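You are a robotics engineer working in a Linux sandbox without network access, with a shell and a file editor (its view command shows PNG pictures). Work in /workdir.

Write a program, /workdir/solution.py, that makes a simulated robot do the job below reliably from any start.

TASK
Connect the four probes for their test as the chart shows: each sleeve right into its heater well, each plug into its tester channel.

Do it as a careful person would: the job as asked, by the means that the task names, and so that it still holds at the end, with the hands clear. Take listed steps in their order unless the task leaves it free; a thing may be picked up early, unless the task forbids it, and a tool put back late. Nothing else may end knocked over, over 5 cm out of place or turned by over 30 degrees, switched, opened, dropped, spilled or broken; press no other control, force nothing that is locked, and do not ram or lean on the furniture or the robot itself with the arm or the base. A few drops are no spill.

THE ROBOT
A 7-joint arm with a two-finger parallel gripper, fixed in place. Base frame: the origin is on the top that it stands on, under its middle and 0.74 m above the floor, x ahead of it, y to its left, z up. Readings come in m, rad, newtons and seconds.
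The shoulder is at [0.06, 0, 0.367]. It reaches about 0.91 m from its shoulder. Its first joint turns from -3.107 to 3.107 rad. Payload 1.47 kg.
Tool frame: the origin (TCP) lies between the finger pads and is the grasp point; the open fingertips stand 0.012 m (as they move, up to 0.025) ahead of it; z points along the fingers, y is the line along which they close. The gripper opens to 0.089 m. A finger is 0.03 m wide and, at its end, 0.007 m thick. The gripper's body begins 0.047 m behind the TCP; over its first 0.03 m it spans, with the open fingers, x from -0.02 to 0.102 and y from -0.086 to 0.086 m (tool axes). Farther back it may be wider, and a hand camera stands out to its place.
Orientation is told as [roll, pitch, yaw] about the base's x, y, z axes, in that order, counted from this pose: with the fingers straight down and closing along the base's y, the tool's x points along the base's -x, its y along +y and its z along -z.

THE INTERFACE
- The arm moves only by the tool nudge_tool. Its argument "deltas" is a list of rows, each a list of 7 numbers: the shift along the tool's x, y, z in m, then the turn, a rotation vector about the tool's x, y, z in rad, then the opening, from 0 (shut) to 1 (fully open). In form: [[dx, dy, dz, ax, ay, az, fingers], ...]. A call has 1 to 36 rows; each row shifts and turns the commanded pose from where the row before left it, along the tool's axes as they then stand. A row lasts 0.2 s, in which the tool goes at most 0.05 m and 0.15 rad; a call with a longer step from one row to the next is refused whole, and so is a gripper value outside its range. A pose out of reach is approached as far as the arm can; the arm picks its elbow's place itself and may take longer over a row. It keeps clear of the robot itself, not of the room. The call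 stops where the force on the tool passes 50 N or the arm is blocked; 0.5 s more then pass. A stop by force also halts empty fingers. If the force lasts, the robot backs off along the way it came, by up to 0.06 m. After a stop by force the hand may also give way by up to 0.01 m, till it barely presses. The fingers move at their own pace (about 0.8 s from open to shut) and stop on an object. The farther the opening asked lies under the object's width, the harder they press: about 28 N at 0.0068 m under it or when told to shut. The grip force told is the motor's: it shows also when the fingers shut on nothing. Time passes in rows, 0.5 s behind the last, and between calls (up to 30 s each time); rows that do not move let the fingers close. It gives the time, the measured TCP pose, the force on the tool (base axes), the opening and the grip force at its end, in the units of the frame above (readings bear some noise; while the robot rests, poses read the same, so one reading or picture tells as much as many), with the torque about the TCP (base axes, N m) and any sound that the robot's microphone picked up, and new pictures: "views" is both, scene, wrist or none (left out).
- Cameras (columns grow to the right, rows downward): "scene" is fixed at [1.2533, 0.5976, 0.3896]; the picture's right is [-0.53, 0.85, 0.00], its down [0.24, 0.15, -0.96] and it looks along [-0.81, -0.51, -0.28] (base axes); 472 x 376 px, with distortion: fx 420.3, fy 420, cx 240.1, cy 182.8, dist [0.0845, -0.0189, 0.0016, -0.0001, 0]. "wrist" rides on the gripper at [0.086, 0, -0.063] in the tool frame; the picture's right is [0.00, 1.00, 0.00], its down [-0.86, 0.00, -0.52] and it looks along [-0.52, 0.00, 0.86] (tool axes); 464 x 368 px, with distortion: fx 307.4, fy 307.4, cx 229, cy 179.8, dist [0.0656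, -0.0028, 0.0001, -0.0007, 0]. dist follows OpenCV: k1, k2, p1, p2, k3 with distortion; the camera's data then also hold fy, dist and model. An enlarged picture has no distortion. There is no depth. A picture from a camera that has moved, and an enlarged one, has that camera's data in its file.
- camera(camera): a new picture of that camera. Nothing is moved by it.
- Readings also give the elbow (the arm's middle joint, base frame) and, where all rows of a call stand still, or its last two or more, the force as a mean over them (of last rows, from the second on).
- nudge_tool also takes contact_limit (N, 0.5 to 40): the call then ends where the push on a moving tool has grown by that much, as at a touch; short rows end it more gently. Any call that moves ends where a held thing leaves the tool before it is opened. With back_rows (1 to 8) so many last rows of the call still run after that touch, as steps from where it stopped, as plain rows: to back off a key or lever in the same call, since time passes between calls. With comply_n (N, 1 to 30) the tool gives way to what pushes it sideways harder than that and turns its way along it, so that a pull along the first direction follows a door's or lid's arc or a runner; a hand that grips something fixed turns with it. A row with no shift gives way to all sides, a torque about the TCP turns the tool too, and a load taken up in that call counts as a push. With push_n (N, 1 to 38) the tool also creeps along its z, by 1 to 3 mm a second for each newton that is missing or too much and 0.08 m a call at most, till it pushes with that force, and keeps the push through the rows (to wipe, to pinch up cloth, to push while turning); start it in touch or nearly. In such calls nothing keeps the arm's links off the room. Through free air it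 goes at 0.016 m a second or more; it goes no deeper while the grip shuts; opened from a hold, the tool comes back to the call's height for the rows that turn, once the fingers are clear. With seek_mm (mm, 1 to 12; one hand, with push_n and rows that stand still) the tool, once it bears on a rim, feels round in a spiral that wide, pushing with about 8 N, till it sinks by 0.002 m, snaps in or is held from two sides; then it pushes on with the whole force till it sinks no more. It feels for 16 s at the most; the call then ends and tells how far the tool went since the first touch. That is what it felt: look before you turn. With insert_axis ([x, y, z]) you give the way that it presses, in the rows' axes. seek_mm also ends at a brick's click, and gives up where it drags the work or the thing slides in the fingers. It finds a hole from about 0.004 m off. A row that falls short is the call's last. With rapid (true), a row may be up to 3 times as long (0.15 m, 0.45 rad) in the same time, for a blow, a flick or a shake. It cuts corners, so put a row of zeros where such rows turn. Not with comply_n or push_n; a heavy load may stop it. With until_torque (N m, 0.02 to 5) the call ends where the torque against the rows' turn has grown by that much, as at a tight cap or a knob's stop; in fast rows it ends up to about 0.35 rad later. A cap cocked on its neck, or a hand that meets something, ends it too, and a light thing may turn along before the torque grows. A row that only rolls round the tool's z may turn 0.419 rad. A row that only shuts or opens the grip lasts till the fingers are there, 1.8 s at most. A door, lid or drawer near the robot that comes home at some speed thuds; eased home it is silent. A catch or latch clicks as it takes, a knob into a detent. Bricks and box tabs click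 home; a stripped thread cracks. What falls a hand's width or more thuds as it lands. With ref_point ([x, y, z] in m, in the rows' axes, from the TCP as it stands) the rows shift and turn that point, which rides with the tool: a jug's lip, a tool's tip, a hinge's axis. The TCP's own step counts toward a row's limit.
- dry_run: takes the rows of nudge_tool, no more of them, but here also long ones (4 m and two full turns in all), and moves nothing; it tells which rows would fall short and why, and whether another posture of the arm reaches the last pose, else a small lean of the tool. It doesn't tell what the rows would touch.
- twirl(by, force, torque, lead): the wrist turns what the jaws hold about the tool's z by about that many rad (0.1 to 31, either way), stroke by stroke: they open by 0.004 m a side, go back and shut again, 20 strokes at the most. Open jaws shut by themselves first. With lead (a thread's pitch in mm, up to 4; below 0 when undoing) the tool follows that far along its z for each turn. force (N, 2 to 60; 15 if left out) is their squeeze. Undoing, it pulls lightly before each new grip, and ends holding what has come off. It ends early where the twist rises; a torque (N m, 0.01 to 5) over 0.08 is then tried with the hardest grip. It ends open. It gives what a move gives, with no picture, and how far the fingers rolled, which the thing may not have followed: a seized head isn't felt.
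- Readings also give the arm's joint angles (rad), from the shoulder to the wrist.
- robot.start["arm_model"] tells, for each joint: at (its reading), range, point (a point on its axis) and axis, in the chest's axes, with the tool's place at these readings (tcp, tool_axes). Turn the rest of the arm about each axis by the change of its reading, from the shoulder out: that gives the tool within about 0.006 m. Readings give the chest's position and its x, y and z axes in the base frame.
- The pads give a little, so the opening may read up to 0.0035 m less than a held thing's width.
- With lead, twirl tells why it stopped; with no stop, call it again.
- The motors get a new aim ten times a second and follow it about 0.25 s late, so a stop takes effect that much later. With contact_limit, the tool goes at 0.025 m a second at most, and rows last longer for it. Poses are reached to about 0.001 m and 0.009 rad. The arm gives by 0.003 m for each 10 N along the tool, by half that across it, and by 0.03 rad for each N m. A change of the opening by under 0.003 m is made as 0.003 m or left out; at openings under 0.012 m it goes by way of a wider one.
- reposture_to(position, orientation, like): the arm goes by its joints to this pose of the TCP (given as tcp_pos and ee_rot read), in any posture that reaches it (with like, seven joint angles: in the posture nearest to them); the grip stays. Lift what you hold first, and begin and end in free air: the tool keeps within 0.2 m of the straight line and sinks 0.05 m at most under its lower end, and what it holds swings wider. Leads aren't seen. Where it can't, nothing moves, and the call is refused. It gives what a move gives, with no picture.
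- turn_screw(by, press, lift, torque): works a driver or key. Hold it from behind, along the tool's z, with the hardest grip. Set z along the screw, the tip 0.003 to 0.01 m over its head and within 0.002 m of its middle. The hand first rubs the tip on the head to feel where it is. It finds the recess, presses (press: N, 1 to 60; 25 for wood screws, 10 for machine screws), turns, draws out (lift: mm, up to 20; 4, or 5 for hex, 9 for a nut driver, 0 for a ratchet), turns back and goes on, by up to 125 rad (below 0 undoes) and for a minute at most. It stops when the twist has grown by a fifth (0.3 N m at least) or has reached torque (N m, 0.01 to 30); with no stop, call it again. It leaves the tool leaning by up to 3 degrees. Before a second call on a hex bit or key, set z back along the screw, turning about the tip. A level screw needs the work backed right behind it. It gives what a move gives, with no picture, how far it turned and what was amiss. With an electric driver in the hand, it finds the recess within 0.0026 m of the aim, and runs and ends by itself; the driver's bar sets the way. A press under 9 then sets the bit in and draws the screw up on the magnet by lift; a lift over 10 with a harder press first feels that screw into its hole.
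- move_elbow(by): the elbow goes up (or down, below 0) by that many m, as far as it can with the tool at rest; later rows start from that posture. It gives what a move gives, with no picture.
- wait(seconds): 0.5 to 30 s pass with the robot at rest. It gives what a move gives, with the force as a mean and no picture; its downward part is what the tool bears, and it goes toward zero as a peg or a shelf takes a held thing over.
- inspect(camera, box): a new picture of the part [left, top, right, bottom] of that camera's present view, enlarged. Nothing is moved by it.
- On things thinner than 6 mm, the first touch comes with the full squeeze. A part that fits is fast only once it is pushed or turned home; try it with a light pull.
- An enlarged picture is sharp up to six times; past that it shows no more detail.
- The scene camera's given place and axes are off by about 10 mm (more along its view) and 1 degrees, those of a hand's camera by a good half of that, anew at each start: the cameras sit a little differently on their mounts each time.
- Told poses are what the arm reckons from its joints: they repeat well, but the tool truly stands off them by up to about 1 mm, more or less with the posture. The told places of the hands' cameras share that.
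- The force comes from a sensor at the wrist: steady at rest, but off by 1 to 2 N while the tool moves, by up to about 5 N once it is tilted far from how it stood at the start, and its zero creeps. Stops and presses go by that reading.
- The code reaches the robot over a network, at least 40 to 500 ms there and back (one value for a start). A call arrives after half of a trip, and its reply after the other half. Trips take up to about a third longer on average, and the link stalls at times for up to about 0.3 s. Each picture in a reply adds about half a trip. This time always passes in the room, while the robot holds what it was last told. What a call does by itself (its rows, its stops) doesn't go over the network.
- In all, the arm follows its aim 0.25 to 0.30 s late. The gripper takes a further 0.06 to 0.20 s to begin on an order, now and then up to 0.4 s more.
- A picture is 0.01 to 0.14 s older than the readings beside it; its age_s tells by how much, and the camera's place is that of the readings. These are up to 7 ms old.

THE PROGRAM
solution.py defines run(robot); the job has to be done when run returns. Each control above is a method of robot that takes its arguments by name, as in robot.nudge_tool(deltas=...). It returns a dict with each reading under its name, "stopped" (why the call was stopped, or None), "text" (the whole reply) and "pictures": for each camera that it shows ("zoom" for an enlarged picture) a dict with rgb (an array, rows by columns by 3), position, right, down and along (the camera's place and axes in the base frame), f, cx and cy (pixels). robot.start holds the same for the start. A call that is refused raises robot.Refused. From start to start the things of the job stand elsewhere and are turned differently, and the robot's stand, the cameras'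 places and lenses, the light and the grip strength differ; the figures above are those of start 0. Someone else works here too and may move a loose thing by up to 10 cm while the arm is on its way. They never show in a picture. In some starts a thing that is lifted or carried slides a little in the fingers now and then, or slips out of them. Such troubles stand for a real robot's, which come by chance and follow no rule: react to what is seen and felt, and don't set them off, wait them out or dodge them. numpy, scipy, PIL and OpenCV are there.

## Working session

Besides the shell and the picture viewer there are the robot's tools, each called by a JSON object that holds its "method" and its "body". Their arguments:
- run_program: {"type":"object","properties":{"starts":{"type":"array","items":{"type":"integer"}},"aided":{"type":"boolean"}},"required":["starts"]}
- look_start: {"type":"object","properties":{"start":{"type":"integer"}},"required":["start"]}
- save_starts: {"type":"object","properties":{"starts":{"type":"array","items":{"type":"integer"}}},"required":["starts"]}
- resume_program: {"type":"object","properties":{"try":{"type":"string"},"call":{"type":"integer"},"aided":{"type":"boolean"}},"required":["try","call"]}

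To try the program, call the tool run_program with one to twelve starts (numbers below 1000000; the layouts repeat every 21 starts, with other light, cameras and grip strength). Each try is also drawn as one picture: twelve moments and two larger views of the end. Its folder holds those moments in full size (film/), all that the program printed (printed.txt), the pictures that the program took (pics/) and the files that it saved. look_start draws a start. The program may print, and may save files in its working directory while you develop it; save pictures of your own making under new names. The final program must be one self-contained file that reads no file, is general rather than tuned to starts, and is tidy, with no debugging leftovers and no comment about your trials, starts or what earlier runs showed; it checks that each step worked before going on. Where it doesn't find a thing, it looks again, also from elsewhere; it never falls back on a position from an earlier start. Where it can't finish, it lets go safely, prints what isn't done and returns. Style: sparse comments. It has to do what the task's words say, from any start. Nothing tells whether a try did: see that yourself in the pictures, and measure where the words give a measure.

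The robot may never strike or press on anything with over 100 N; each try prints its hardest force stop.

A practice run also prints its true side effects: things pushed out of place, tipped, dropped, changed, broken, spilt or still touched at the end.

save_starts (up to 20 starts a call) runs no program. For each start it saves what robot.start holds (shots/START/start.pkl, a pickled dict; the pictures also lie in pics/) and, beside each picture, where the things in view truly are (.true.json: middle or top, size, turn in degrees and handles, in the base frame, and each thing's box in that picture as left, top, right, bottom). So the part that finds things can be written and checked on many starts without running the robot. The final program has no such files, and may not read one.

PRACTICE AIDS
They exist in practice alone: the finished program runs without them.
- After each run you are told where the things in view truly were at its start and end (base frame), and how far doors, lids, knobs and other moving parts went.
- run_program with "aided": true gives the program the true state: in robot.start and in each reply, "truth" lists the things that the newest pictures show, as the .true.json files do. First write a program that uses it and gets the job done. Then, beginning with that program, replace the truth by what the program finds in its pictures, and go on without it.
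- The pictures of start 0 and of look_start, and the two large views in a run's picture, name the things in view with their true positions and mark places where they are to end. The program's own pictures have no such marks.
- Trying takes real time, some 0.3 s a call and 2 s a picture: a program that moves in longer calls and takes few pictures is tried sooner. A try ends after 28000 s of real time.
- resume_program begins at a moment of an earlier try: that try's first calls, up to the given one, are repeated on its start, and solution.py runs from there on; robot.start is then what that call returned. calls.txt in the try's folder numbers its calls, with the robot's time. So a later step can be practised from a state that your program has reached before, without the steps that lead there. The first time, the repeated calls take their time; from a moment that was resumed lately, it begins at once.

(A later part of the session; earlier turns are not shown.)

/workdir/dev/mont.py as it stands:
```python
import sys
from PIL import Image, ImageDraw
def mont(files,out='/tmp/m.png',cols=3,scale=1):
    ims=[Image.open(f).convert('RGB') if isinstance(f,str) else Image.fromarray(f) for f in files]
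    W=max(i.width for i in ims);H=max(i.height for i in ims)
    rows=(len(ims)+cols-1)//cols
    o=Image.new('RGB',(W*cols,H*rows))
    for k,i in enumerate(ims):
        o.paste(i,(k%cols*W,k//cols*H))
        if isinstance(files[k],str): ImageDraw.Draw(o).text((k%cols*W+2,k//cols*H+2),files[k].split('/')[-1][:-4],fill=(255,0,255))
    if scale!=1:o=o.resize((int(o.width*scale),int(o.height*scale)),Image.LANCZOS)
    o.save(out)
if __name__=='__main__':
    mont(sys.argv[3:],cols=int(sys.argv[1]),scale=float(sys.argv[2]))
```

{"method": "run_program", "body": {"starts": [0,1,2,3,4,5,6,7,8,9,10,11]}}

```text
start 0: the program ran to its end; ended at 13 s after 13 calls; force stops 0; side effects: none; picture: runs/007_start0/film.png
truly, at the start (base frame, m): red probe lead middle [0.436, 0.138, 0.003]; red probe sleeve middle [0.655, 0.08, 0.007], turned 163.0 degrees; red jack plug middle [0.227, 0.193, 0.007], turned 141.0 degrees; blue probe lead middle [0.434, 0.207, 0.003]; blue probe sleeve middle [0.659, 0.183, 0.007], turned -6.0 degrees; blue jack plug middle [0.218, 0.23, 0.007], turned 179.0 degrees; green probe lead middle [0.576, 0.043, 0.003]; green probe sleeve middle [0.8, 0.012, 0.007], turned -2.0 degrees; green jack plug middle [0.361, 0.073, 0.007], turned 163.0 degrees; yellow probe lead middle [0.643, 0.079, 0.003]; yellow probe sleeve middle [0.862, 0.127, 0.007], turned 10.0 degrees; yellow jack plug middle [0.43, 0.039, 0.007], turned -171.0 degrees
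truly, at the end (base frame, m): red probe lead middle [0.436, 0.138, 0.003]; red probe sleeve middle [0.655, 0.08, 0.007], turned 163.0 degrees; red jack plug middle [0.227, 0.193, 0.007], turned 141.0 degrees; blue probe lead middle [0.434, 0.207, 0.003]; blue probe sleeve middle [0.659, 0.183, 0.007], turned -6.0 degrees; blue jack plug middle [0.218, 0.23, 0.007], turned 179.0 degrees; green probe lead middle [0.576, 0.043, 0.003]; green probe sleeve middle [0.8, 0.012, 0.007], turned -2.0 degrees; green jack plug middle [0.361, 0.073, 0.007], turned 163.0 degrees; yellow probe lead middle [0.643, 0.079, 0.003]; yellow probe sleeve middle [0.862, 0.127, 0.007], turned 10.0 degrees; yellow jack plug middle [0.43, 0.039, 0.007], turned -171.0 degrees
go [0.3232 0.4223 0.33  ] err [ 0.2 -0.3 -0.4] [0. 0. 0.] None F [0.0, 0.1, 0.1] gap 0.0888 j [0.915, 0.091, 0.101, 1.925, -0.01, 1.126, -2.121] t 0.8
go [0.5  0.25 0.33] err [-0.1 -0.6  0.4] [ 0.005  0.002 -0.002] None F [0.0, 0.1, 0.0] gap 0.0888 j [0.654, 0.119, -0.147, 1.89, 0.024, 1.134, -1.072] t 4.2
go [0.33 0.25 0.33] err [-0.9  0.3 -0.7] [-0.006 -0.008  0.004] None F [0.0, 0.1, -0.1] gap 0.0888 j [0.754, -0.51, -0.131, 2.585, 0.274, 0.869, -1.101] t 6.1
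go [0.62 0.25 0.33] err [ 1.1 -0.2 -2.3] [-0.002  0.008 -0.   ] None F [0.0, -0.1, -0.2] gap 0.0888 j [0.56, 0.431, -0.318, 1.538, 0.515, 1.154, -1.497] t 8.4
go [0.55 0.3  0.22] err [-0.5  0.1  0.9] [ 0.    -0.007 -0.007] None F [0.1, 0.1, 0.4] gap 0.0888 j [0.991, 0.663, -0.45, 1.485, -0.017, 1.243, -0.955] t 10.4
go [0.5  0.2  0.25] err [ 0.9  0.  -1.2] [0.001 0.008 0.003] None F [0.4, 0.0, 1.0] gap 0.0888 j [1.166, 0.581, -0.578, 1.684, -0.323, 1.442, -0.862] t 12.9

start 1: the program ran to its end; ended at 14 s after 13 calls; force stops 0; side effects: none; picture: runs/007_start1/film.png
truly, at the start (base frame, m): red probe lead middle [0.438, 0.286, 0.003]; red probe sleeve middle [0.664, 0.264, 0.007], turned 6.0 degrees; red jack plug middle [0.223, 0.308, 0.007], turned 148.0 degrees; blue probe lead middle [0.544, 0.354, 0.003]; blue probe sleeve middle [0.77, 0.349, 0.007], turned -1.0 degrees; blue jack plug middle [0.327, 0.359, 0.007], turned -176.0 degrees; green probe lead middle [0.509, 0.161, 0.003]; green probe sleeve middle [0.734, 0.14, 0.007], turned -2.0 degrees; green jack plug middle [0.293, 0.182, 0.007], turned 172.0 degrees; yellow probe lead middle [0.638, 0.227, 0.003]; yellow probe sleeve middle [0.858, 0.177, 0.007], turned -20.0 degrees; yellow jack plug middle [0.426, 0.274, 0.007], turned 173.0 degrees
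truly, at the end (base frame, m): red probe lead middle [0.438, 0.286, 0.003]; red probe sleeve middle [0.664, 0.264, 0.007], turned 6.0 degrees; red jack plug middle [0.223, 0.308, 0.007], turned 148.0 degrees; blue probe lead middle [0.544, 0.354, 0.003]; blue probe sleeve middle [0.77, 0.349, 0.007], turned -1.0 degrees; blue jack plug middle [0.327, 0.359, 0.007], turned -176.0 degrees; green probe lead middle [0.509, 0.161, 0.003]; green probe sleeve middle [0.734, 0.14, 0.007], turned -2.0 degrees; green jack plug middle [0.293, 0.182, 0.007], turned 172.0 degrees; yellow probe lead middle [0.638, 0.227, 0.003]; yellow probe sleeve middle [0.858, 0.177, 0.007], turned -20.0 degrees; yellow jack plug middle [0.426, 0.274, 0.007], turned 173.0 degrees; test chart middle [0.487, -0.161, 0.173], turned -179.0 degrees
go [0.4064 0.3466 0.33  ] err [-0.2  0.   0. ] [0. 0. 0.] None F [-0.2, -0.4, 0.1] gap 0.0888 j [0.661, 0.066, 0.127, 1.955, -0.009, 1.121, -2.349] t 0.9
go [0.5  0.25 0.33] err [0.  0.1 0. ] [ 0.     0.003 -0.003] None F [0.0, 0.0, -0.5] gap 0.0888 j [0.543, 0.12, -0.028, 1.887, 0.007, 1.136, -1.056] t 4.5
go [0.33 0.25 0.33] err [-0.6 -0.8 -1.1] [-0.003 -0.01  -0.002] None F [-0.5, 0.1, -0.2] gap 0.0888 j [0.639, -0.508, -0.028, 2.585, 0.342, 0.881, -1.154] t 6.5
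go [0.62 0.25 0.33] err [ 0.8  1.9 -1.1] [-0.     0.007  0.006] None F [-0.3, 0.4, 0.1] gap 0.0888 j [0.468, 0.421, -0.197, 1.538, 0.463, 1.136, -1.471] t 9.2
go [0.55 0.3  0.22] err [-0.1  0.   0.4] [ 0.003 -0.002 -0.002] None F [-0.4, 0.2, -0.1] gap 0.0888 j [0.904, 0.644, -0.335, 1.482, -0.087, 1.246, -0.92] t 11.6
go [0.5  0.2  0.25] err [-0.5 -0.7 -0.1] [0.001 0.    0.002] None F [0.4, -0.1, 0.1] gap 0.0888 j [1.051, 0.539, -0.429, 1.689, -0.398, 1.463, -0.801] t 14.0

start 2: the program ran to its end; ended at 16 s after 13 calls; force stops 0; side effects: none; picture: runs/007_start2/film.png
truly, at the start (base frame, m): red probe lead middle [0.386, 0.229, 0.003]; red probe sleeve middle [0.609, 0.195, 0.007], turned 4.0 degrees; red jack plug middle [0.172, 0.268, 0.007], turned 142.0 degrees; blue probe lead middle [0.409, 0.319, 0.003]; blue probe sleeve middle [0.635, 0.325, 0.007], turned 2.0 degrees; blue jack plug middle [0.192, 0.314, 0.007], turned -173.0 degrees; green probe lead middle [0.461, 0.181, 0.003]; green probe sleeve middle [0.687, 0.177, 0.007], turned 13.0 degrees; green jack plug middle [0.244, 0.186, 0.007], turned 177.0 degrees; yellow probe lead middle [0.616, 0.24, 0.003]; yellow probe sleeve middle [0.841, 0.235, 0.007], turned -8.0 degrees; yellow jack plug middle [0.399, 0.243, 0.007], turned -174.0 degrees
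truly, at the end (base frame, m): red probe lead middle [0.386, 0.229, 0.003]; red probe sleeve middle [0.609, 0.195, 0.007], turned 4.0 degrees; red jack plug middle [0.172, 0.268, 0.007], turned 142.0 degrees; blue probe lead middle [0.409, 0.319, 0.003]; blue probe sleeve middle [0.635, 0.325, 0.007], turned 2.0 degrees; blue jack plug middle [0.192, 0.314, 0.007], turned -173.0 degrees; green probe lead middle [0.461, 0.181, 0.003]; green probe sleeve middle [0.687, 0.177, 0.007], turned 13.0 degrees; green jack plug middle [0.244, 0.186, 0.007], turned 177.0 degrees; yellow probe lead middle [0.616, 0.24, 0.003]; yellow probe sleeve middle [0.841, 0.235, 0.007], turned -8.0 degrees; yellow jack plug middle [0.399, 0.243, 0.007], turned -174.0 degrees; test chart middle [0.429, -0.185, 0.173], turned -178.0 degrees
go [0.1755 0.3581 0.3938] err [0. 0. 0.] [ 0.     0.    -0.002] None F [0.0, 0.0, 0.0] gap 0.0889 j [1.141, -0.349, 0.099, 2.197, 0.035, 1.293, -1.915] t 0.8
go [0.5  0.25 0.33] err [-0.7  0.7  0. ] [-0.     0.002  0.002] None F [-0.1, 0.1, -0.1] gap 0.0889 j [0.684, 0.122, -0.175, 1.887, 0.024, 1.136, -1.072] t 5.0
go [0.33 0.25 0.33] err [ 1.2 -0.3 -0.9] [-0.004 -0.002 -0.001] None F [-0.1, 0.4, -0.1] gap 0.0889 j [0.784, -0.506, -0.164, 2.58, 0.258, 0.867, -1.087] t 7.5
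go [0.62 0.25 0.33] err [-1.   0.8  0.8] [ 0.007 -0.002 -0.001] None F [0.0, 0.4, -0.1] gap 0.0889 j [0.59, 0.417, -0.349, 1.555, 0.532, 1.145, -1.51] t 10.7
go [0.55 0.3  0.22] err [ 1.3 -1.5 -0.7] [-0.005  0.002 -0.003] None F [-0.2, -0.2, 0.2] gap 0.0889 j [1.0, 0.679, -0.471, 1.471, -0.003, 1.251, -0.974] t 13.5
go [0.5  0.2  0.25] err [-0.5 -0.1  0.4] [ 0.003 -0.005  0.003] None F [-0.1, -0.1, 0.1] gap 0.0889 j [1.199, 0.578, -0.613, 1.7, -0.314, 1.429, -0.86] t 15.4

start 3: the program ran to its end; ended at 13 s after 13 calls; force stops 0; side effects: none; picture: runs/007_start3/film.png
truly, at the start (base frame, m): red probe lead middle [0.622, 0.204, 0.003]; red probe sleeve middle [0.848, 0.219, 0.007], turned 14.0 degrees; red jack plug middle [0.406, 0.185, 0.007], turned 155.0 degrees; blue probe lead middle [0.484, 0.252, 0.003]; blue probe sleeve middle [0.708, 0.287, 0.007], turned 9.0 degrees; blue jack plug middle [0.27, 0.218, 0.007], turned -166.0 degrees; green probe lead middle [0.612, 0.107, 0.003]; green probe sleeve middle [0.838, 0.111, 0.007], turned 4.0 degrees; green jack plug middle [0.395, 0.103, 0.007], turned 178.0 degrees; yellow probe lead middle [0.476, 0.211, 0.003]; yellow probe sleeve middle [0.698, 0.246, 0.007], turned 0.0 degrees; yellow jack plug middle [0.265, 0.166, 0.007], turned -162.0 degrees
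truly, at the end (base frame, m): red probe lead middle [0.622, 0.204, 0.003]; red probe sleeve middle [0.848, 0.219, 0.007], turned 14.0 degrees; red jack plug middle [0.406, 0.185, 0.007], turned 155.0 degrees; blue probe lead middle [0.484, 0.252, 0.003]; blue probe sleeve middle [0.708, 0.287, 0.007], turned 9.0 degrees; green probe lead middle [0.612, 0.107, 0.003]; green probe sleeve middle [0.838, 0.111, 0.007], turned 4.0 degrees; green jack plug middle [0.395, 0.103, 0.007], turned 178.0 degrees; yellow probe lead middle [0.476, 0.211, 0.003]; yellow probe sleeve middle [0.698, 0.246, 0.007], turned 0.0 degrees; yellow jack plug middle [0.265, 0.166, 0.007], turned -162.0 degrees; test chart middle [0.512, -0.195, 0.173], turned 174.0 degrees
go [0.4123 0.2927 0.3728] err [0. 0. 0.] [0. 0. 0.] None F [0.1, 0.1, 0.0] gap 0.0889 j [0.593, -0.065, 0.096, 1.981, 0.007, 1.223, -2.454] t 0.8
go [0.5  0.25 0.33] err [ 0.4 -0.7 -0.4] [ 0.002 -0.    -0.   ] None F [0.0, -0.1, -0.1] gap 0.0889 j [0.501, 0.119, 0.014, 1.89, 0.0, 1.131, -1.056] t 4.3
go [0.33 0.25 0.33] err [-0.7  1.2 -0.4] [-0.005 -0.002 -0.003] None F [-0.1, 0.0, -0.5] gap 0.0889 j [0.576, -0.499, 0.031, 2.574, 0.38, 0.899, -1.176] t 6.2
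go [0.62 0.25 0.33] err [-0.1 -0.6 -0.5] [0.005 0.003 0.001] None F [0.1, -0.1, 0.0] gap 0.0889 j [0.405, 0.407, -0.124, 1.553, 0.435, 1.121, -1.457] t 8.7
go [0.55 0.3  0.22] err [0.4 0.2 0.7] [-0.002 -0.002 -0.002] None F [-0.3, -0.3, 0.2] gap 0.0889 j [0.857, 0.641, -0.271, 1.473, -0.129, 1.255, -0.895] t 10.9
go [0.5  0.2  0.25] err [ 0.6 -0.5 -0.2] [-0.001 -0.002  0.001] None F [-0.8, -0.7, 1.3] gap 0.0889 j [0.995, 0.531, -0.36, 1.682, -0.431, 1.475, -0.778] t 12.9

start 4: the program ran to its end; ended at 15 s after 13 calls; force stops 0; side effects: none; picture: runs/007_start4/film.png
truly, at the start (base frame, m): red probe lead middle [0.542, 0.177, 0.004]; red probe sleeve middle [0.758, 0.215, 0.007], turned -15.0 degrees; red jack plug middle [0.345, 0.096, 0.007], turned -101.0 degrees; blue probe lead middle [0.431, 0.212, 0.003]; blue probe sleeve middle [0.656, 0.233, 0.007], turned 5.0 degrees; blue jack plug middle [0.215, 0.193, 0.007], turned -171.0 degrees; green probe lead middle [0.436, 0.122, 0.004]; green probe sleeve middle [0.661, 0.118, 0.007], turned -45.0 degrees; green jack plug middle [0.22, 0.135, 0.007], turned -129.0 degrees; yellow probe lead middle [0.608, 0.165, 0.003]; yellow probe sleeve middle [0.832, 0.15, 0.007], turned -11.0 degrees; yellow jack plug middle [0.392, 0.181, 0.007], turned 179.0 degrees
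truly, at the end (base frame, m): red probe lead middle [0.542, 0.177, 0.004]; red probe sleeve middle [0.758, 0.215, 0.007], turned -15.0 degrees; red jack plug middle [0.345, 0.096, 0.007], turned -101.0 degrees; blue probe lead middle [0.431, 0.212, 0.003]; blue probe sleeve middle [0.656, 0.233, 0.007], turned 5.0 degrees; green probe lead middle [0.436, 0.122, 0.004]; green probe sleeve middle [0.661, 0.118, 0.007], turned -45.0 degrees; yellow probe lead middle [0.608, 0.165, 0.003]; yellow probe sleeve middle [0.832, 0.15, 0.007], turned -11.0 degrees; yellow jack plug middle [0.392, 0.181, 0.007], turned 179.0 degrees; test chart middle [0.491, -0.212, 0.173], turned 177.0 degrees
go [0.2915 0.2902 0.33  ] err [-0.1 -0.5 -0.4] [0. 0. 0.] None F [-0.3, 0.0, -0.1] gap 0.0888 j [0.752, -0.335, 0.133, 2.368, 0.049, 1.105, -2.285] t 0.9
go [0.5  0.25 0.33] err [ 0.3  0.3 -0.4] [0.004 0.004 0.002] None F [0.3, 0.1, -0.3] gap 0.0888 j [0.485, 0.124, 0.031, 1.885, 0.0, 1.136, -1.058] t 4.5
go [0.33 0.25 0.33] err [-0.7  0.5 -0.6] [-0.004 -0.004 -0.005] None F [-0.2, 0.1, -0.4] gap 0.0888 j [0.565, -0.503, 0.04, 2.578, 0.386, 0.897, -1.18] t 6.8
go [0.62 0.25 0.33] err [0.  1.  0.3] [0.002 0.003 0.006] None F [0.3, 0.1, -0.3] gap 0.0888 j [0.398, 0.408, -0.112, 1.548, 0.424, 1.122, -1.45] t 9.8
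go [0.55 0.3  0.22] err [ 2.3 -1.2  1.5] [ 0.002 -0.004 -0.006] None F [0.4, -0.2, 0.0] gap 0.0888 j [0.834, 0.637, -0.246, 1.471, -0.145, 1.257, -0.885] t 12.1
go [0.5  0.2  0.25] err [-1.8  0.6 -0.9] [-0.002  0.004  0.003] None F [0.4, 0.1, 0.3] gap 0.0888 j [0.974, 0.529, -0.33, 1.682, -0.442, 1.484, -0.771] t 14.7

start 5: the program ran to its end; ended at 14 s after 13 calls; force stops 0; side effects: none; picture: runs/007_start5/film.png
truly, at the start (base frame, m): red probe lead middle [0.515, 0.057, 0.004]; red probe sleeve middle [0.734, 0.098, 0.007], turned 44.0 degrees; red jack plug middle [0.335, -0.052, 0.007], turned 179.0 degrees; blue probe lead middle [0.454, 0.191, 0.003]; blue probe sleeve middle [0.676, 0.152, 0.006], turned -17.0 degrees; blue jack plug middle [0.238, 0.206, 0.007], turned -124.0 degrees; green probe lead middle [0.436, 0.024, 0.003]; green probe sleeve middle [0.66, 0.037, 0.007], turned 6.0 degrees; green jack plug middle [0.219, 0.015, 0.007], turned 178.0 degrees; yellow probe lead middle [0.56, 0.169, 0.003]; yellow probe sleeve middle [0.783, 0.202, 0.007], turned 1.0 degrees; yellow jack plug middle [0.346, 0.132, 0.007], turned -174.0 degrees
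truly, at the end (base frame, m): red probe lead middle [0.515, 0.057, 0.004]; red probe sleeve middle [0.734, 0.098, 0.007], turned 44.0 degrees; red jack plug middle [0.335, -0.052, 0.007], turned 179.0 degrees; blue probe lead middle [0.454, 0.191, 0.003]; blue probe sleeve middle [0.676, 0.152, 0.006], turned -17.0 degrees; blue jack plug middle [0.238, 0.206, 0.007], turned -124.0 degrees; green probe lead middle [0.436, 0.024, 0.003]; green probe sleeve middle [0.66, 0.037, 0.007], turned 6.0 degrees; yellow probe lead middle [0.56, 0.169, 0.003]; yellow probe sleeve middle [0.783, 0.202, 0.007], turned 1.0 degrees; yellow jack plug middle [0.346, 0.132, 0.007], turned -174.0 degrees
go [0.4184 0.2    0.3641] err [0.5 0.1 0.1] [-0.002  0.002 -0.002] None F [0.2, 0.1, 0.1] gap 0.0888 j [1.782, -0.534, -1.065, 2.14, -0.478, 1.312, -2.225] t 1.3
go [0.5  0.25 0.33] err [-0.6 -0.3  1.1] [ 0.004 -0.005  0.002] None F [-0.2, -0.1, -0.1] gap 0.0888 j [1.674, 0.333, -1.29, 1.883, 0.347, 1.18, -1.311] t 4.8
go [0.33 0.25 0.33] err [-0.8  0.8  0.9] [-0.002  0.    -0.   ] None F [0.0, 0.4, 0.3] gap 0.0888 j [2.742, 0.773, -2.325, 2.508, 0.925, 1.267, -1.611] t 6.8
go [0.62 0.25 0.33] err [ 1.4  1.2 -1.6] [-0.002  0.007  0.006] None F [0.3, 0.3, 0.2] gap 0.0888 j [2.717, -0.611, -2.169, 1.552, -0.199, 1.079, -1.077] t 9.4
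go [0.55 0.3  0.22] err [ 0.6 -0.4  0.2] [ 0.004 -0.003 -0.01 ] None F [0.1, 0.0, 0.0] gap 0.0888 j [3.06, -1.031, -1.92, 1.4, -1.105, 1.686, -0.398] t 11.6
go [0.5  0.2  0.25] err [-0.2 -0.6  0. ] [ 0.    -0.004  0.005] None F [0.2, 0.5, -0.2] gap 0.0888 j [3.037, -0.873, -1.983, 1.611, -1.11, 1.972, -0.361] t 13.9

start 6: the program ran to its end; ended at 19 s after 13 calls; force stops 0; side effects: none; picture: runs/007_start6/film.png
truly, at the start (base frame, m): red probe lead middle [0.435, 0.191, 0.003]; red probe sleeve middle [0.659, 0.216, 0.006], turned 14.0 degrees; red jack plug middle [0.219, 0.176, 0.007], turned 167.0 degrees; blue probe lead middle [0.388, 0.312, 0.003]; blue probe sleeve middle [0.614, 0.294, 0.007], turned -4.0 degrees; blue jack plug middle [0.172, 0.329, 0.007], turned -179.0 degrees; green probe lead middle [0.559, 0.187, 0.004]; green probe sleeve middle [0.782, 0.207, 0.007], turned 49.0 degrees; green jack plug middle [0.344, 0.165, 0.007], turned 88.0 degrees; yellow probe lead middle [0.581, 0.134, 0.003]; yellow probe sleeve middle [0.806, 0.153, 0.007], turned -2.0 degrees; yellow jack plug middle [0.365, 0.113, 0.007], turned -169.0 degrees
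truly, at the end (base frame, m): red probe lead middle [0.435, 0.191, 0.003]; red probe sleeve middle [0.659, 0.216, 0.006], turned 14.0 degrees; red jack plug middle [0.219, 0.176, 0.007], turned 167.0 degrees; blue probe lead middle [0.388, 0.312, 0.003]; blue probe sleeve middle [0.614, 0.294, 0.007], turned -4.0 degrees; blue jack plug middle [0.172, 0.329, 0.007], turned -179.0 degrees; green probe lead middle [0.559, 0.187, 0.004]; green probe sleeve middle [0.782, 0.207, 0.007], turned 49.0 degrees; green jack plug middle [0.344, 0.165, 0.007], turned 88.0 degrees; yellow probe lead middle [0.581, 0.134, 0.003]; yellow probe sleeve middle [0.806, 0.153, 0.007], turned -2.0 degrees; yellow jack plug middle [0.365, 0.113, 0.007], turned -169.0 degrees; test chart middle [0.575, -0.191, 0.173], turned -179.0 degrees
go [0.3963 0.2384 0.3401] err [0. 0. 0.] [0. 0. 0.] None F [0.0, 0.3, 0.1] gap 0.0888 j [0.744, -0.199, -0.119, 2.213, -0.026, 1.126, -2.503] t 1.0
go [0.5  0.25 0.33] err [0.1 0.  0. ] [-0.002  0.002 -0.005] None F [0.0, -0.1, -0.3] gap 0.0888 j [0.637, 0.122, -0.126, 1.887, 0.016, 1.136, -1.059] t 4.8
go [0.33 0.25 0.33] err [ 0.3  0.1 -0.3] [ 0.003 -0.002  0.001] None F [-0.1, 0.6, -0.6] gap 0.0888 j [0.728, -0.506, -0.115, 2.581, 0.298, 0.874, -1.122] t 7.6
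go [0.62 0.25 0.33] err [0.  0.6 0.4] [0.002 0.002 0.004] None F [-0.5, 0.7, -0.2] gap 0.0888 j [0.543, 0.419, -0.291, 1.546, 0.503, 1.143, -1.494] t 10.8
go [0.55 0.3  0.22] err [ 0.2 -0.6  0.6] [-0.009 -0.005 -0.001] None F [0.3, -0.1, 0.8] gap 0.0888 j [0.972, 0.663, -0.424, 1.477, -0.04, 1.25, -0.948] t 13.8
go [0.5  0.2  0.25] err [ 0.6 -0.2 -1.1] [0.005 0.001 0.   ] None F [0.9, -0.4, 2.0] gap 0.0888 j [1.152, 0.572, -0.559, 1.689, -0.333, 1.44, -0.848] t 17.9

start 7: the program ran to its end; ended at 16 s after 13 calls; force stops 0; side effects: none; picture: runs/007_start7/film.png
truly, at the start (base frame, m): red probe lead middle [0.548, 0.128, 0.003]; red probe sleeve middle [0.772, 0.096, 0.007], turned 4.0 degrees; red jack plug middle [0.333, 0.16, 0.007], turned 146.0 degrees; blue probe lead middle [0.349, 0.266, 0.003]; blue probe sleeve middle [0.574, 0.289, 0.007], turned 6.0 degrees; blue jack plug middle [0.133, 0.243, 0.007], turned -169.0 degrees; green probe lead middle [0.367, 0.104, 0.003]; green probe sleeve middle [0.588, 0.057, 0.007], turned -9.0 degrees; green jack plug middle [0.155, 0.151, 0.007], turned 165.0 degrees; yellow probe lead middle [0.443, 0.2, 0.003]; yellow probe sleeve middle [0.668, 0.225, 0.007], turned 0.0 degrees; yellow jack plug middle [0.228, 0.174, 0.007], turned -168.0 degrees
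truly, at the end (base frame, m): red probe lead middle [0.548, 0.128, 0.003]; red probe sleeve middle [0.772, 0.096, 0.007], turned 4.0 degrees; red jack plug middle [0.333, 0.16, 0.007], turned 146.0 degrees; blue probe lead middle [0.349, 0.266, 0.003]; blue probe sleeve middle [0.574, 0.289, 0.007], turned 6.0 degrees; blue jack plug middle [0.133, 0.243, 0.007], turned -169.0 degrees; green probe lead middle [0.367, 0.104, 0.003]; green probe sleeve middle [0.588, 0.057, 0.007], turned -9.0 degrees; green jack plug middle [0.155, 0.151, 0.007], turned 165.0 degrees; yellow probe lead middle [0.443, 0.2, 0.003]; yellow probe sleeve middle [0.668, 0.225, 0.007], turned 0.0 degrees; yellow jack plug middle [0.228, 0.174, 0.007], turned -168.0 degrees
go [0.249  0.3177 0.3582] err [0.  0.  0.1] [0. 0. 0.] None F [0.0, 0.0, 0.0] gap 0.0887 j [0.888, -0.36, 0.129, 2.306, 0.047, 1.194, -2.15] t 0.9
go [0.5  0.25 0.33] err [0.6 0.  0.3] [ 0.002 -0.002 -0.003] None F [0.5, 0.0, -0.2] gap 0.0887 j [0.548, 0.119, -0.033, 1.89, 0.003, 1.131, -1.054] t 4.6
go [0.33 0.25 0.33] err [-0.3 -0.7  0.6] [ 0.004 -0.002  0.003] None F [-0.2, 0.2, 0.1] gap 0.0887 j [0.614, -0.504, -0.012, 2.578, 0.365, 0.895, -1.175] t 6.8
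go [0.62 0.25 0.33] err [ 0.1  0.  -1.1] [-0.005  0.003 -0.001] None F [-0.2, 0.3, 0.1] gap 0.0887 j [0.449, 0.41, -0.171, 1.552, 0.443, 1.124, -1.456] t 9.7
go [0.55 0.3  0.22] err [ 0.1 -0.3  0.1] [-0.002 -0.002  0.002] None F [0.1, 0.4, 0.3] gap 0.0887 j [0.887, 0.644, -0.309, 1.477, -0.108, 1.25, -0.911] t 12.4
go [0.5  0.2  0.25] err [-0.4 -0.4  0.3] [ 0.007 -0.    -0.   ] None F [-0.2, 0.1, 1.4] gap 0.0887 j [1.059, 0.539, -0.44, 1.689, -0.393, 1.459, -0.805] t 15.3

start 8: the program ran to its end; ended at 16 s after 13 calls; force stops 0; side effects: none; picture: runs/007_start8/film.png
truly, at the start (base frame, m): red probe lead middle [0.481, 0.258, 0.004]; red probe sleeve middle [0.707, 0.252, 0.008], turned 74.0 degrees; red jack plug middle [0.265, 0.265, 0.007], turned 102.0 degrees; blue probe lead middle [0.456, 0.363, 0.003]; blue probe sleeve middle [0.682, 0.348, 0.007], turned -4.0 degrees; blue jack plug middle [0.24, 0.378, 0.007], turned -178.0 degrees; green probe lead middle [0.37, 0.157, 0.003]; green probe sleeve middle [0.588, 0.215, 0.007], turned 18.0 degrees; green jack plug middle [0.16, 0.102, 0.007], turned -168.0 degrees; yellow probe lead middle [0.571, 0.269, 0.003]; yellow probe sleeve middle [0.789, 0.211, 0.007], turned -26.0 degrees; yellow jack plug middle [0.36, 0.323, 0.007], turned 170.0 degrees; test chart middle [0.449, -0.151, 0.173], turned -180.0 degrees
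truly, at the end (base frame, m): red probe lead middle [0.481, 0.258, 0.004]; red probe sleeve middle [0.707, 0.252, 0.008], turned 74.0 degrees; red jack plug middle [0.265, 0.265, 0.007], turned 102.0 degrees; blue probe lead middle [0.456, 0.363, 0.003]; blue probe sleeve middle [0.682, 0.348, 0.007], turned -4.0 degrees; blue jack plug middle [0.24, 0.378, 0.007], turned -178.0 degrees; green probe lead middle [0.37, 0.157, 0.003]; green probe sleeve middle [0.588, 0.215, 0.007], turned 18.0 degrees; yellow probe lead middle [0.571, 0.269, 0.003]; yellow probe sleeve middle [0.789, 0.211, 0.007], turned -26.0 degrees; yellow jack plug middle [0.36, 0.323, 0.007], turned 170.0 degrees; test chart middle [0.449, -0.151, 0.173], turned -180.0 degrees
go [0.3813 0.2    0.3741] err [ 0.5 -0.5 -0.4] [0. 0. 0.] None F [0.1, -0.2, -0.1] gap 0.0889 j [1.389, -0.457, -0.705, 2.232, -0.302, 1.281, -2.316] t 2.0
go [0.5  0.25 0.33] err [-0.2 -0.7  0.7] [-0.003 -0.     0.004] None F [0.1, -0.2, 0.3] gap 0.0889 j [1.283, 0.169, -0.817, 1.885, 0.133, 1.145, -1.155] t 5.6
go [0.33 0.25 0.33] err [-0.6  2.1  0.1] [ 0.002  0.001 -0.007] None F [0.2, -0.1, 0.1] gap 0.0889 j [1.267, -0.616, -0.604, 2.588, -0.096, 0.845, -0.794] t 8.4
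go [0.62 0.25 0.33] err [ 0.3  1.2 -0.4] [ 0.002 -0.002  0.003] None F [0.0, -0.2, 0.2] gap 0.0889 j [1.005, 0.588, -0.946, 1.517, 0.852, 1.304, -1.672] t 11.2
go [0.55 0.3  0.22] err [-0.6 -0.3  0.3] [ 0.    -0.005  0.002] None F [0.3, -0.1, 0.1] gap 0.0889 j [1.374, 0.929, -1.065, 1.468, 0.48, 1.325, -1.264] t 13.5
go [0.5  0.2  0.25] err [ 0.4 -0.1  0.8] [0.005 0.004 0.003] None F [0.4, 0.1, 0.2] gap 0.0889 j [1.6, 0.963, -1.23, 1.696, 0.182, 1.407, -1.243] t 15.9

start 9: the program ran to its end; ended at 13 s after 13 calls; force stops 0; side effects: none; picture: runs/007_start9/film.png
truly, at the start (base frame, m): red probe lead middle [0.432, 0.127, 0.003]; red probe sleeve middle [0.652, 0.179, 0.007], turned 27.0 degrees; red jack plug middle [0.221, 0.079, 0.007], turned 173.0 degrees; blue probe lead middle [0.44, 0.253, 0.003]; blue probe sleeve middle [0.664, 0.286, 0.007], turned 9.0 degrees; blue jack plug middle [0.226, 0.221, 0.007], turned -166.0 degrees; green probe lead middle [0.55, 0.085, 0.004]; green probe sleeve middle [0.773, 0.104, 0.007], turned 45.0 degrees; green jack plug middle [0.336, 0.065, 0.007], turned 95.0 degrees; yellow probe lead middle [0.51, 0.087, 0.003]; yellow probe sleeve middle [0.734, 0.062, 0.007], turned -5.0 degrees; yellow jack plug middle [0.296, 0.116, 0.007], turned 174.0 degrees
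truly, at the end (base frame, m): red probe lead middle [0.432, 0.127, 0.003]; red probe sleeve middle [0.652, 0.179, 0.007], turned 27.0 degrees; red jack plug middle [0.221, 0.079, 0.007], turned 173.0 degrees; blue probe lead middle [0.44, 0.253, 0.003]; blue probe sleeve middle [0.664, 0.286, 0.007], turned 9.0 degrees; blue jack plug middle [0.226, 0.221, 0.007], turned -166.0 degrees; green probe lead middle [0.55, 0.085, 0.004]; green probe sleeve middle [0.773, 0.104, 0.007], turned 45.0 degrees; green jack plug middle [0.336, 0.065, 0.007], turned 95.0 degrees; yellow probe lead middle [0.51, 0.087, 0.003]; yellow probe sleeve middle [0.734, 0.062, 0.007], turned -5.0 degrees; yellow jack plug middle [0.296, 0.116, 0.007], turned 174.0 degrees; test chart middle [0.55, -0.239, 0.173], turned -178.0 degrees
go [0.4721 0.2505 0.33  ] err [-0.1 -0.2  0.3] [-0.    -0.002  0.   ] None F [-0.4, -0.1, 0.1] gap 0.0889 j [0.353, 0.04, 0.197, 1.986, -0.009, 1.115, -2.59] t 0.8
go [0.5  0.25 0.33] err [-0.5 -0.5  0.3] [ 0.     0.002 -0.003] None F [-0.3, 0.1, -0.2] gap 0.0889 j [0.382, 0.12, 0.14, 1.888, -0.017, 1.136, -1.038] t 4.2
go [0.33 0.25 0.33] err [ 0.4 -0.4 -0.4] [-0.    -0.005  0.007] None F [0.2, 0.1, 0.0] gap 0.0889 j [0.468, -0.504, 0.124, 2.571, 0.442, 0.918, -1.241] t 6.2
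go [0.62 0.25 0.33] err [ 0.5 -1.1 -1.2] [-0.001  0.    -0.   ] None F [0.6, 0.6, -0.4] gap 0.0889 j [0.319, 0.403, -0.014, 1.559, 0.379, 1.101, -1.424] t 8.6
go [0.55 0.3  0.22] err [-0.8  0.7  1.1] [ 0.002  0.002 -0.003] None F [-0.7, -0.1, -0.1] gap 0.0889 j [0.771, 0.627, -0.155, 1.473, -0.195, 1.265, -0.852] t 10.8
go [0.5  0.2  0.25] err [ 0.1 -0.2  0.4] [ 0.002 -0.    -0.   ] None F [-1.0, 0.1, 0.4] gap 0.0889 j [0.897, 0.517, -0.239, 1.676, -0.478, 1.499, -0.744] t 12.8

start 10: the program ran to its end; ended at 14 s after 13 calls; force stops 0; side effects: none; picture: runs/007_start10/film.png
truly, at the start (base frame, m): red probe lead middle [0.458, 0.217, 0.003]; red probe sleeve middle [0.684, 0.215, 0.007], turned 14.0 degrees; red jack plug middle [0.241, 0.224, 0.007], turned 151.0 degrees; blue probe lead middle [0.48, 0.274, 0.003]; blue probe sleeve middle [0.706, 0.283, 0.007], turned 3.0 degrees; blue jack plug middle [0.263, 0.264, 0.007], turned -172.0 degrees; green probe lead middle [0.611, 0.116, 0.003]; green probe sleeve middle [0.835, 0.086, 0.007], turned -4.0 degrees; green jack plug middle [0.396, 0.146, 0.007], turned 169.0 degrees; yellow probe lead middle [0.572, 0.191, 0.003]; yellow probe sleeve middle [0.797, 0.205, 0.007], turned 12.0 degrees; yellow jack plug middle [0.354, 0.189, 0.007], turned 146.0 degrees; test chart middle [0.48, -0.187, 0.173], turned 177.0 degrees
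truly, at the end (base frame, m): red probe lead middle [0.458, 0.217, 0.003]; red probe sleeve middle [0.684, 0.215, 0.007], turned 14.0 degrees; red jack plug middle [0.241, 0.224, 0.007], turned 151.0 degrees; blue probe lead middle [0.48, 0.274, 0.003]; blue probe sleeve middle [0.706, 0.283, 0.007], turned 3.0 degrees; blue jack plug middle [0.263, 0.264, 0.007], turned -172.0 degrees; green probe lead middle [0.611, 0.116, 0.003]; green probe sleeve middle [0.835, 0.086, 0.007], turned -4.0 degrees; green jack plug middle [0.396, 0.146, 0.007], turned 169.0 degrees; yellow probe lead middle [0.572, 0.191, 0.003]; yellow probe sleeve middle [0.797, 0.205, 0.007], turned 12.0 degrees; yellow jack plug middle [0.354, 0.189, 0.007], turned 146.0 degrees; test chart middle [0.48, -0.187, 0.173], turned 177.0 degrees
go [0.4573 0.2    0.3377] err [ 0.7 -1.3 -0.3] [0. 0. 0.] None F [0.2, 0.0, 0.1] gap 0.0888 j [-1.326, -1.136, 1.21, 2.014, 1.023, 1.679, 2.829] t 3.0
go [0.5  0.25 0.33] err [-32.6 -37.5   5.7] [-2.000e-03 -1.000e-03  1.196e+00] None F [0.0, -0.3, -0.2] gap 0.0888 j [-1.758, -1.803, 0.798, 1.923, 1.545, 2.368, 3.06] t 5.6
go [0.33 0.25 0.33] err [137.4 -37.6   5.6] [-0.306 -0.209  1.183] None F [0.1, -0.3, 0.0] gap 0.0888 j [-1.758, -1.801, 0.799, 1.923, 1.545, 2.368, 3.06] t 7.3
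go [0.62 0.25 0.33] err [-152.6  -37.6    5.7] [-0.306 -0.209  1.183] None F [0.3, -0.2, -0.1] gap 0.0888 j [-1.758, -1.801, 0.799, 1.923, 1.545, 2.368, 3.06] t 9.0
go [0.55 0.3  0.22] err [-82.6 -87.6 115.7] [0.307 0.208 1.183] None F [0.2, -0.1, -0.1] gap 0.0888 j [-1.758, -1.801, 0.799, 1.923, 1.545, 2.368, 3.06] t 10.7
go [0.5  0.2  0.25] err [-32.6  12.4  85.7] [0.688 0.468 1.131] None F [0.1, -0.2, 0.1] gap 0.0888 j [-1.758, -1.801, 0.799, 1.923, 1.545, 2.368, 3.06] t 13.5

start 11: the program ran to its end; ended at 15 s after 13 calls; force stops 0; side effects: none; picture: runs/007_start11/film.png
truly, at the start (base frame, m): red probe lead middle [0.378, -0.021, 0.003]; red probe sleeve middle [0.604, -0.021, 0.007], turned 12.0 degrees; red jack plug middle [0.161, -0.019, 0.007], turned 154.0 degrees; blue probe lead middle [0.432, 0.226, 0.003]; blue probe sleeve middle [0.657, 0.211, 0.007], turned -3.0 degrees; blue jack plug middle [0.215, 0.24, 0.007], turned -178.0 degrees; green probe lead middle [0.434, 0.085, 0.003]; green probe sleeve middle [0.657, 0.059, 0.007], turned -4.0 degrees; green jack plug middle [0.222, 0.13, 0.007], turned 160.0 degrees; yellow probe lead middle [0.503, 0.122, 0.004]; yellow probe sleeve middle [0.725, 0.167, 0.007], turned 10.0 degrees; yellow jack plug middle [0.296, 0.06, 0.007], turned -158.0 degrees
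truly, at the end (base frame, m): red probe lead middle [0.378, -0.021, 0.003]; red probe sleeve middle [0.604, -0.021, 0.007], turned 12.0 degrees; red jack plug middle [0.161, -0.019, 0.007], turned 154.0 degrees; blue probe lead middle [0.432, 0.226, 0.003]; blue probe sleeve middle [0.657, 0.211, 0.007], turned -3.0 degrees; blue jack plug middle [0.215, 0.24, 0.007], turned -178.0 degrees; green probe lead middle [0.434, 0.085, 0.003]; green probe sleeve middle [0.657, 0.059, 0.007], turned -4.0 degrees; green jack plug middle [0.222, 0.13, 0.007], turned 160.0 degrees; yellow probe lead middle [0.503, 0.122, 0.004]; yellow probe sleeve middle [0.725, 0.167, 0.007], turned 10.0 degrees; yellow jack plug middle [0.296, 0.06, 0.007], turned -158.0 degrees
go [0.3433 0.2    0.3724] err [0.4 0.7 0.1] [-0.002  0.     0.   ] None F [0.3, -0.1, 0.3] gap 0.0888 j [1.077, -0.48, -0.384, 2.33, -0.183, 1.269, -2.353] t 1.1
go [0.5  0.25 0.33] err [ 0.2 -1.   0.2] [ 0.004  0.005 -0.002] None F [0.5, 0.0, 0.2] gap 0.0888 j [0.885, 0.129, -0.393, 1.887, 0.059, 1.14, -1.1] t 4.7
go [0.33 0.25 0.33] err [-0.4 -0.5 -0.4] [-0.003 -0.01  -0.002] None F [0.1, 0.0, 0.4] gap 0.0888 j [0.962, -0.539, -0.325, 2.594, 0.133, 0.845, -0.986] t 6.7
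go [0.62 0.25 0.33] err [ 0.   1.7 -2.4] [-0.002  0.007  0.006] None F [-0.1, 0.2, -0.1] gap 0.0888 j [0.778, 0.478, -0.602, 1.529, 0.653, 1.206, -1.574] t 9.6
go [0.55 0.3  0.22] err [0.6 0.4 0.2] [ 0.001 -0.002  0.   ] None F [0.1, 0.2, -0.1] gap 0.0888 j [1.169, 0.747, -0.712, 1.473, 0.176, 1.257, -1.082] t 12.1
go [0.5  0.2  0.25] err [-0.7 -0.5  0.9] [ 0.007  0.001 -0.007] None F [0.0, 0.5, 0.3] gap 0.0888 j [1.393, 0.688, -0.88, 1.7, -0.143, 1.403, -0.988] t 14.7
```

```bash
ls /workdir/runs
```

```text
002_start2
004_start1
005_start1
006_start1
007_start0
007_start1
007_start10
007_start11
007_start2
007_start3
007_start4
007_start5
007_start6
007_start7
007_start8
007_start9
```

```bash
cd /workdir; python3 dev/mont.py 4 0.85 $(ls runs/007_start0/pics/*.png | grep -v 000_ | sed -n '1,3p;4p') $(ls runs/007_start4/pics/*.png | grep -v 000_ | sed -n '1,2p;5,6p') $(ls runs/007_start8/pics/*.png | grep -v 000_ | sed -n '2,3p;4p;7p')
```

```text
(no output)
```

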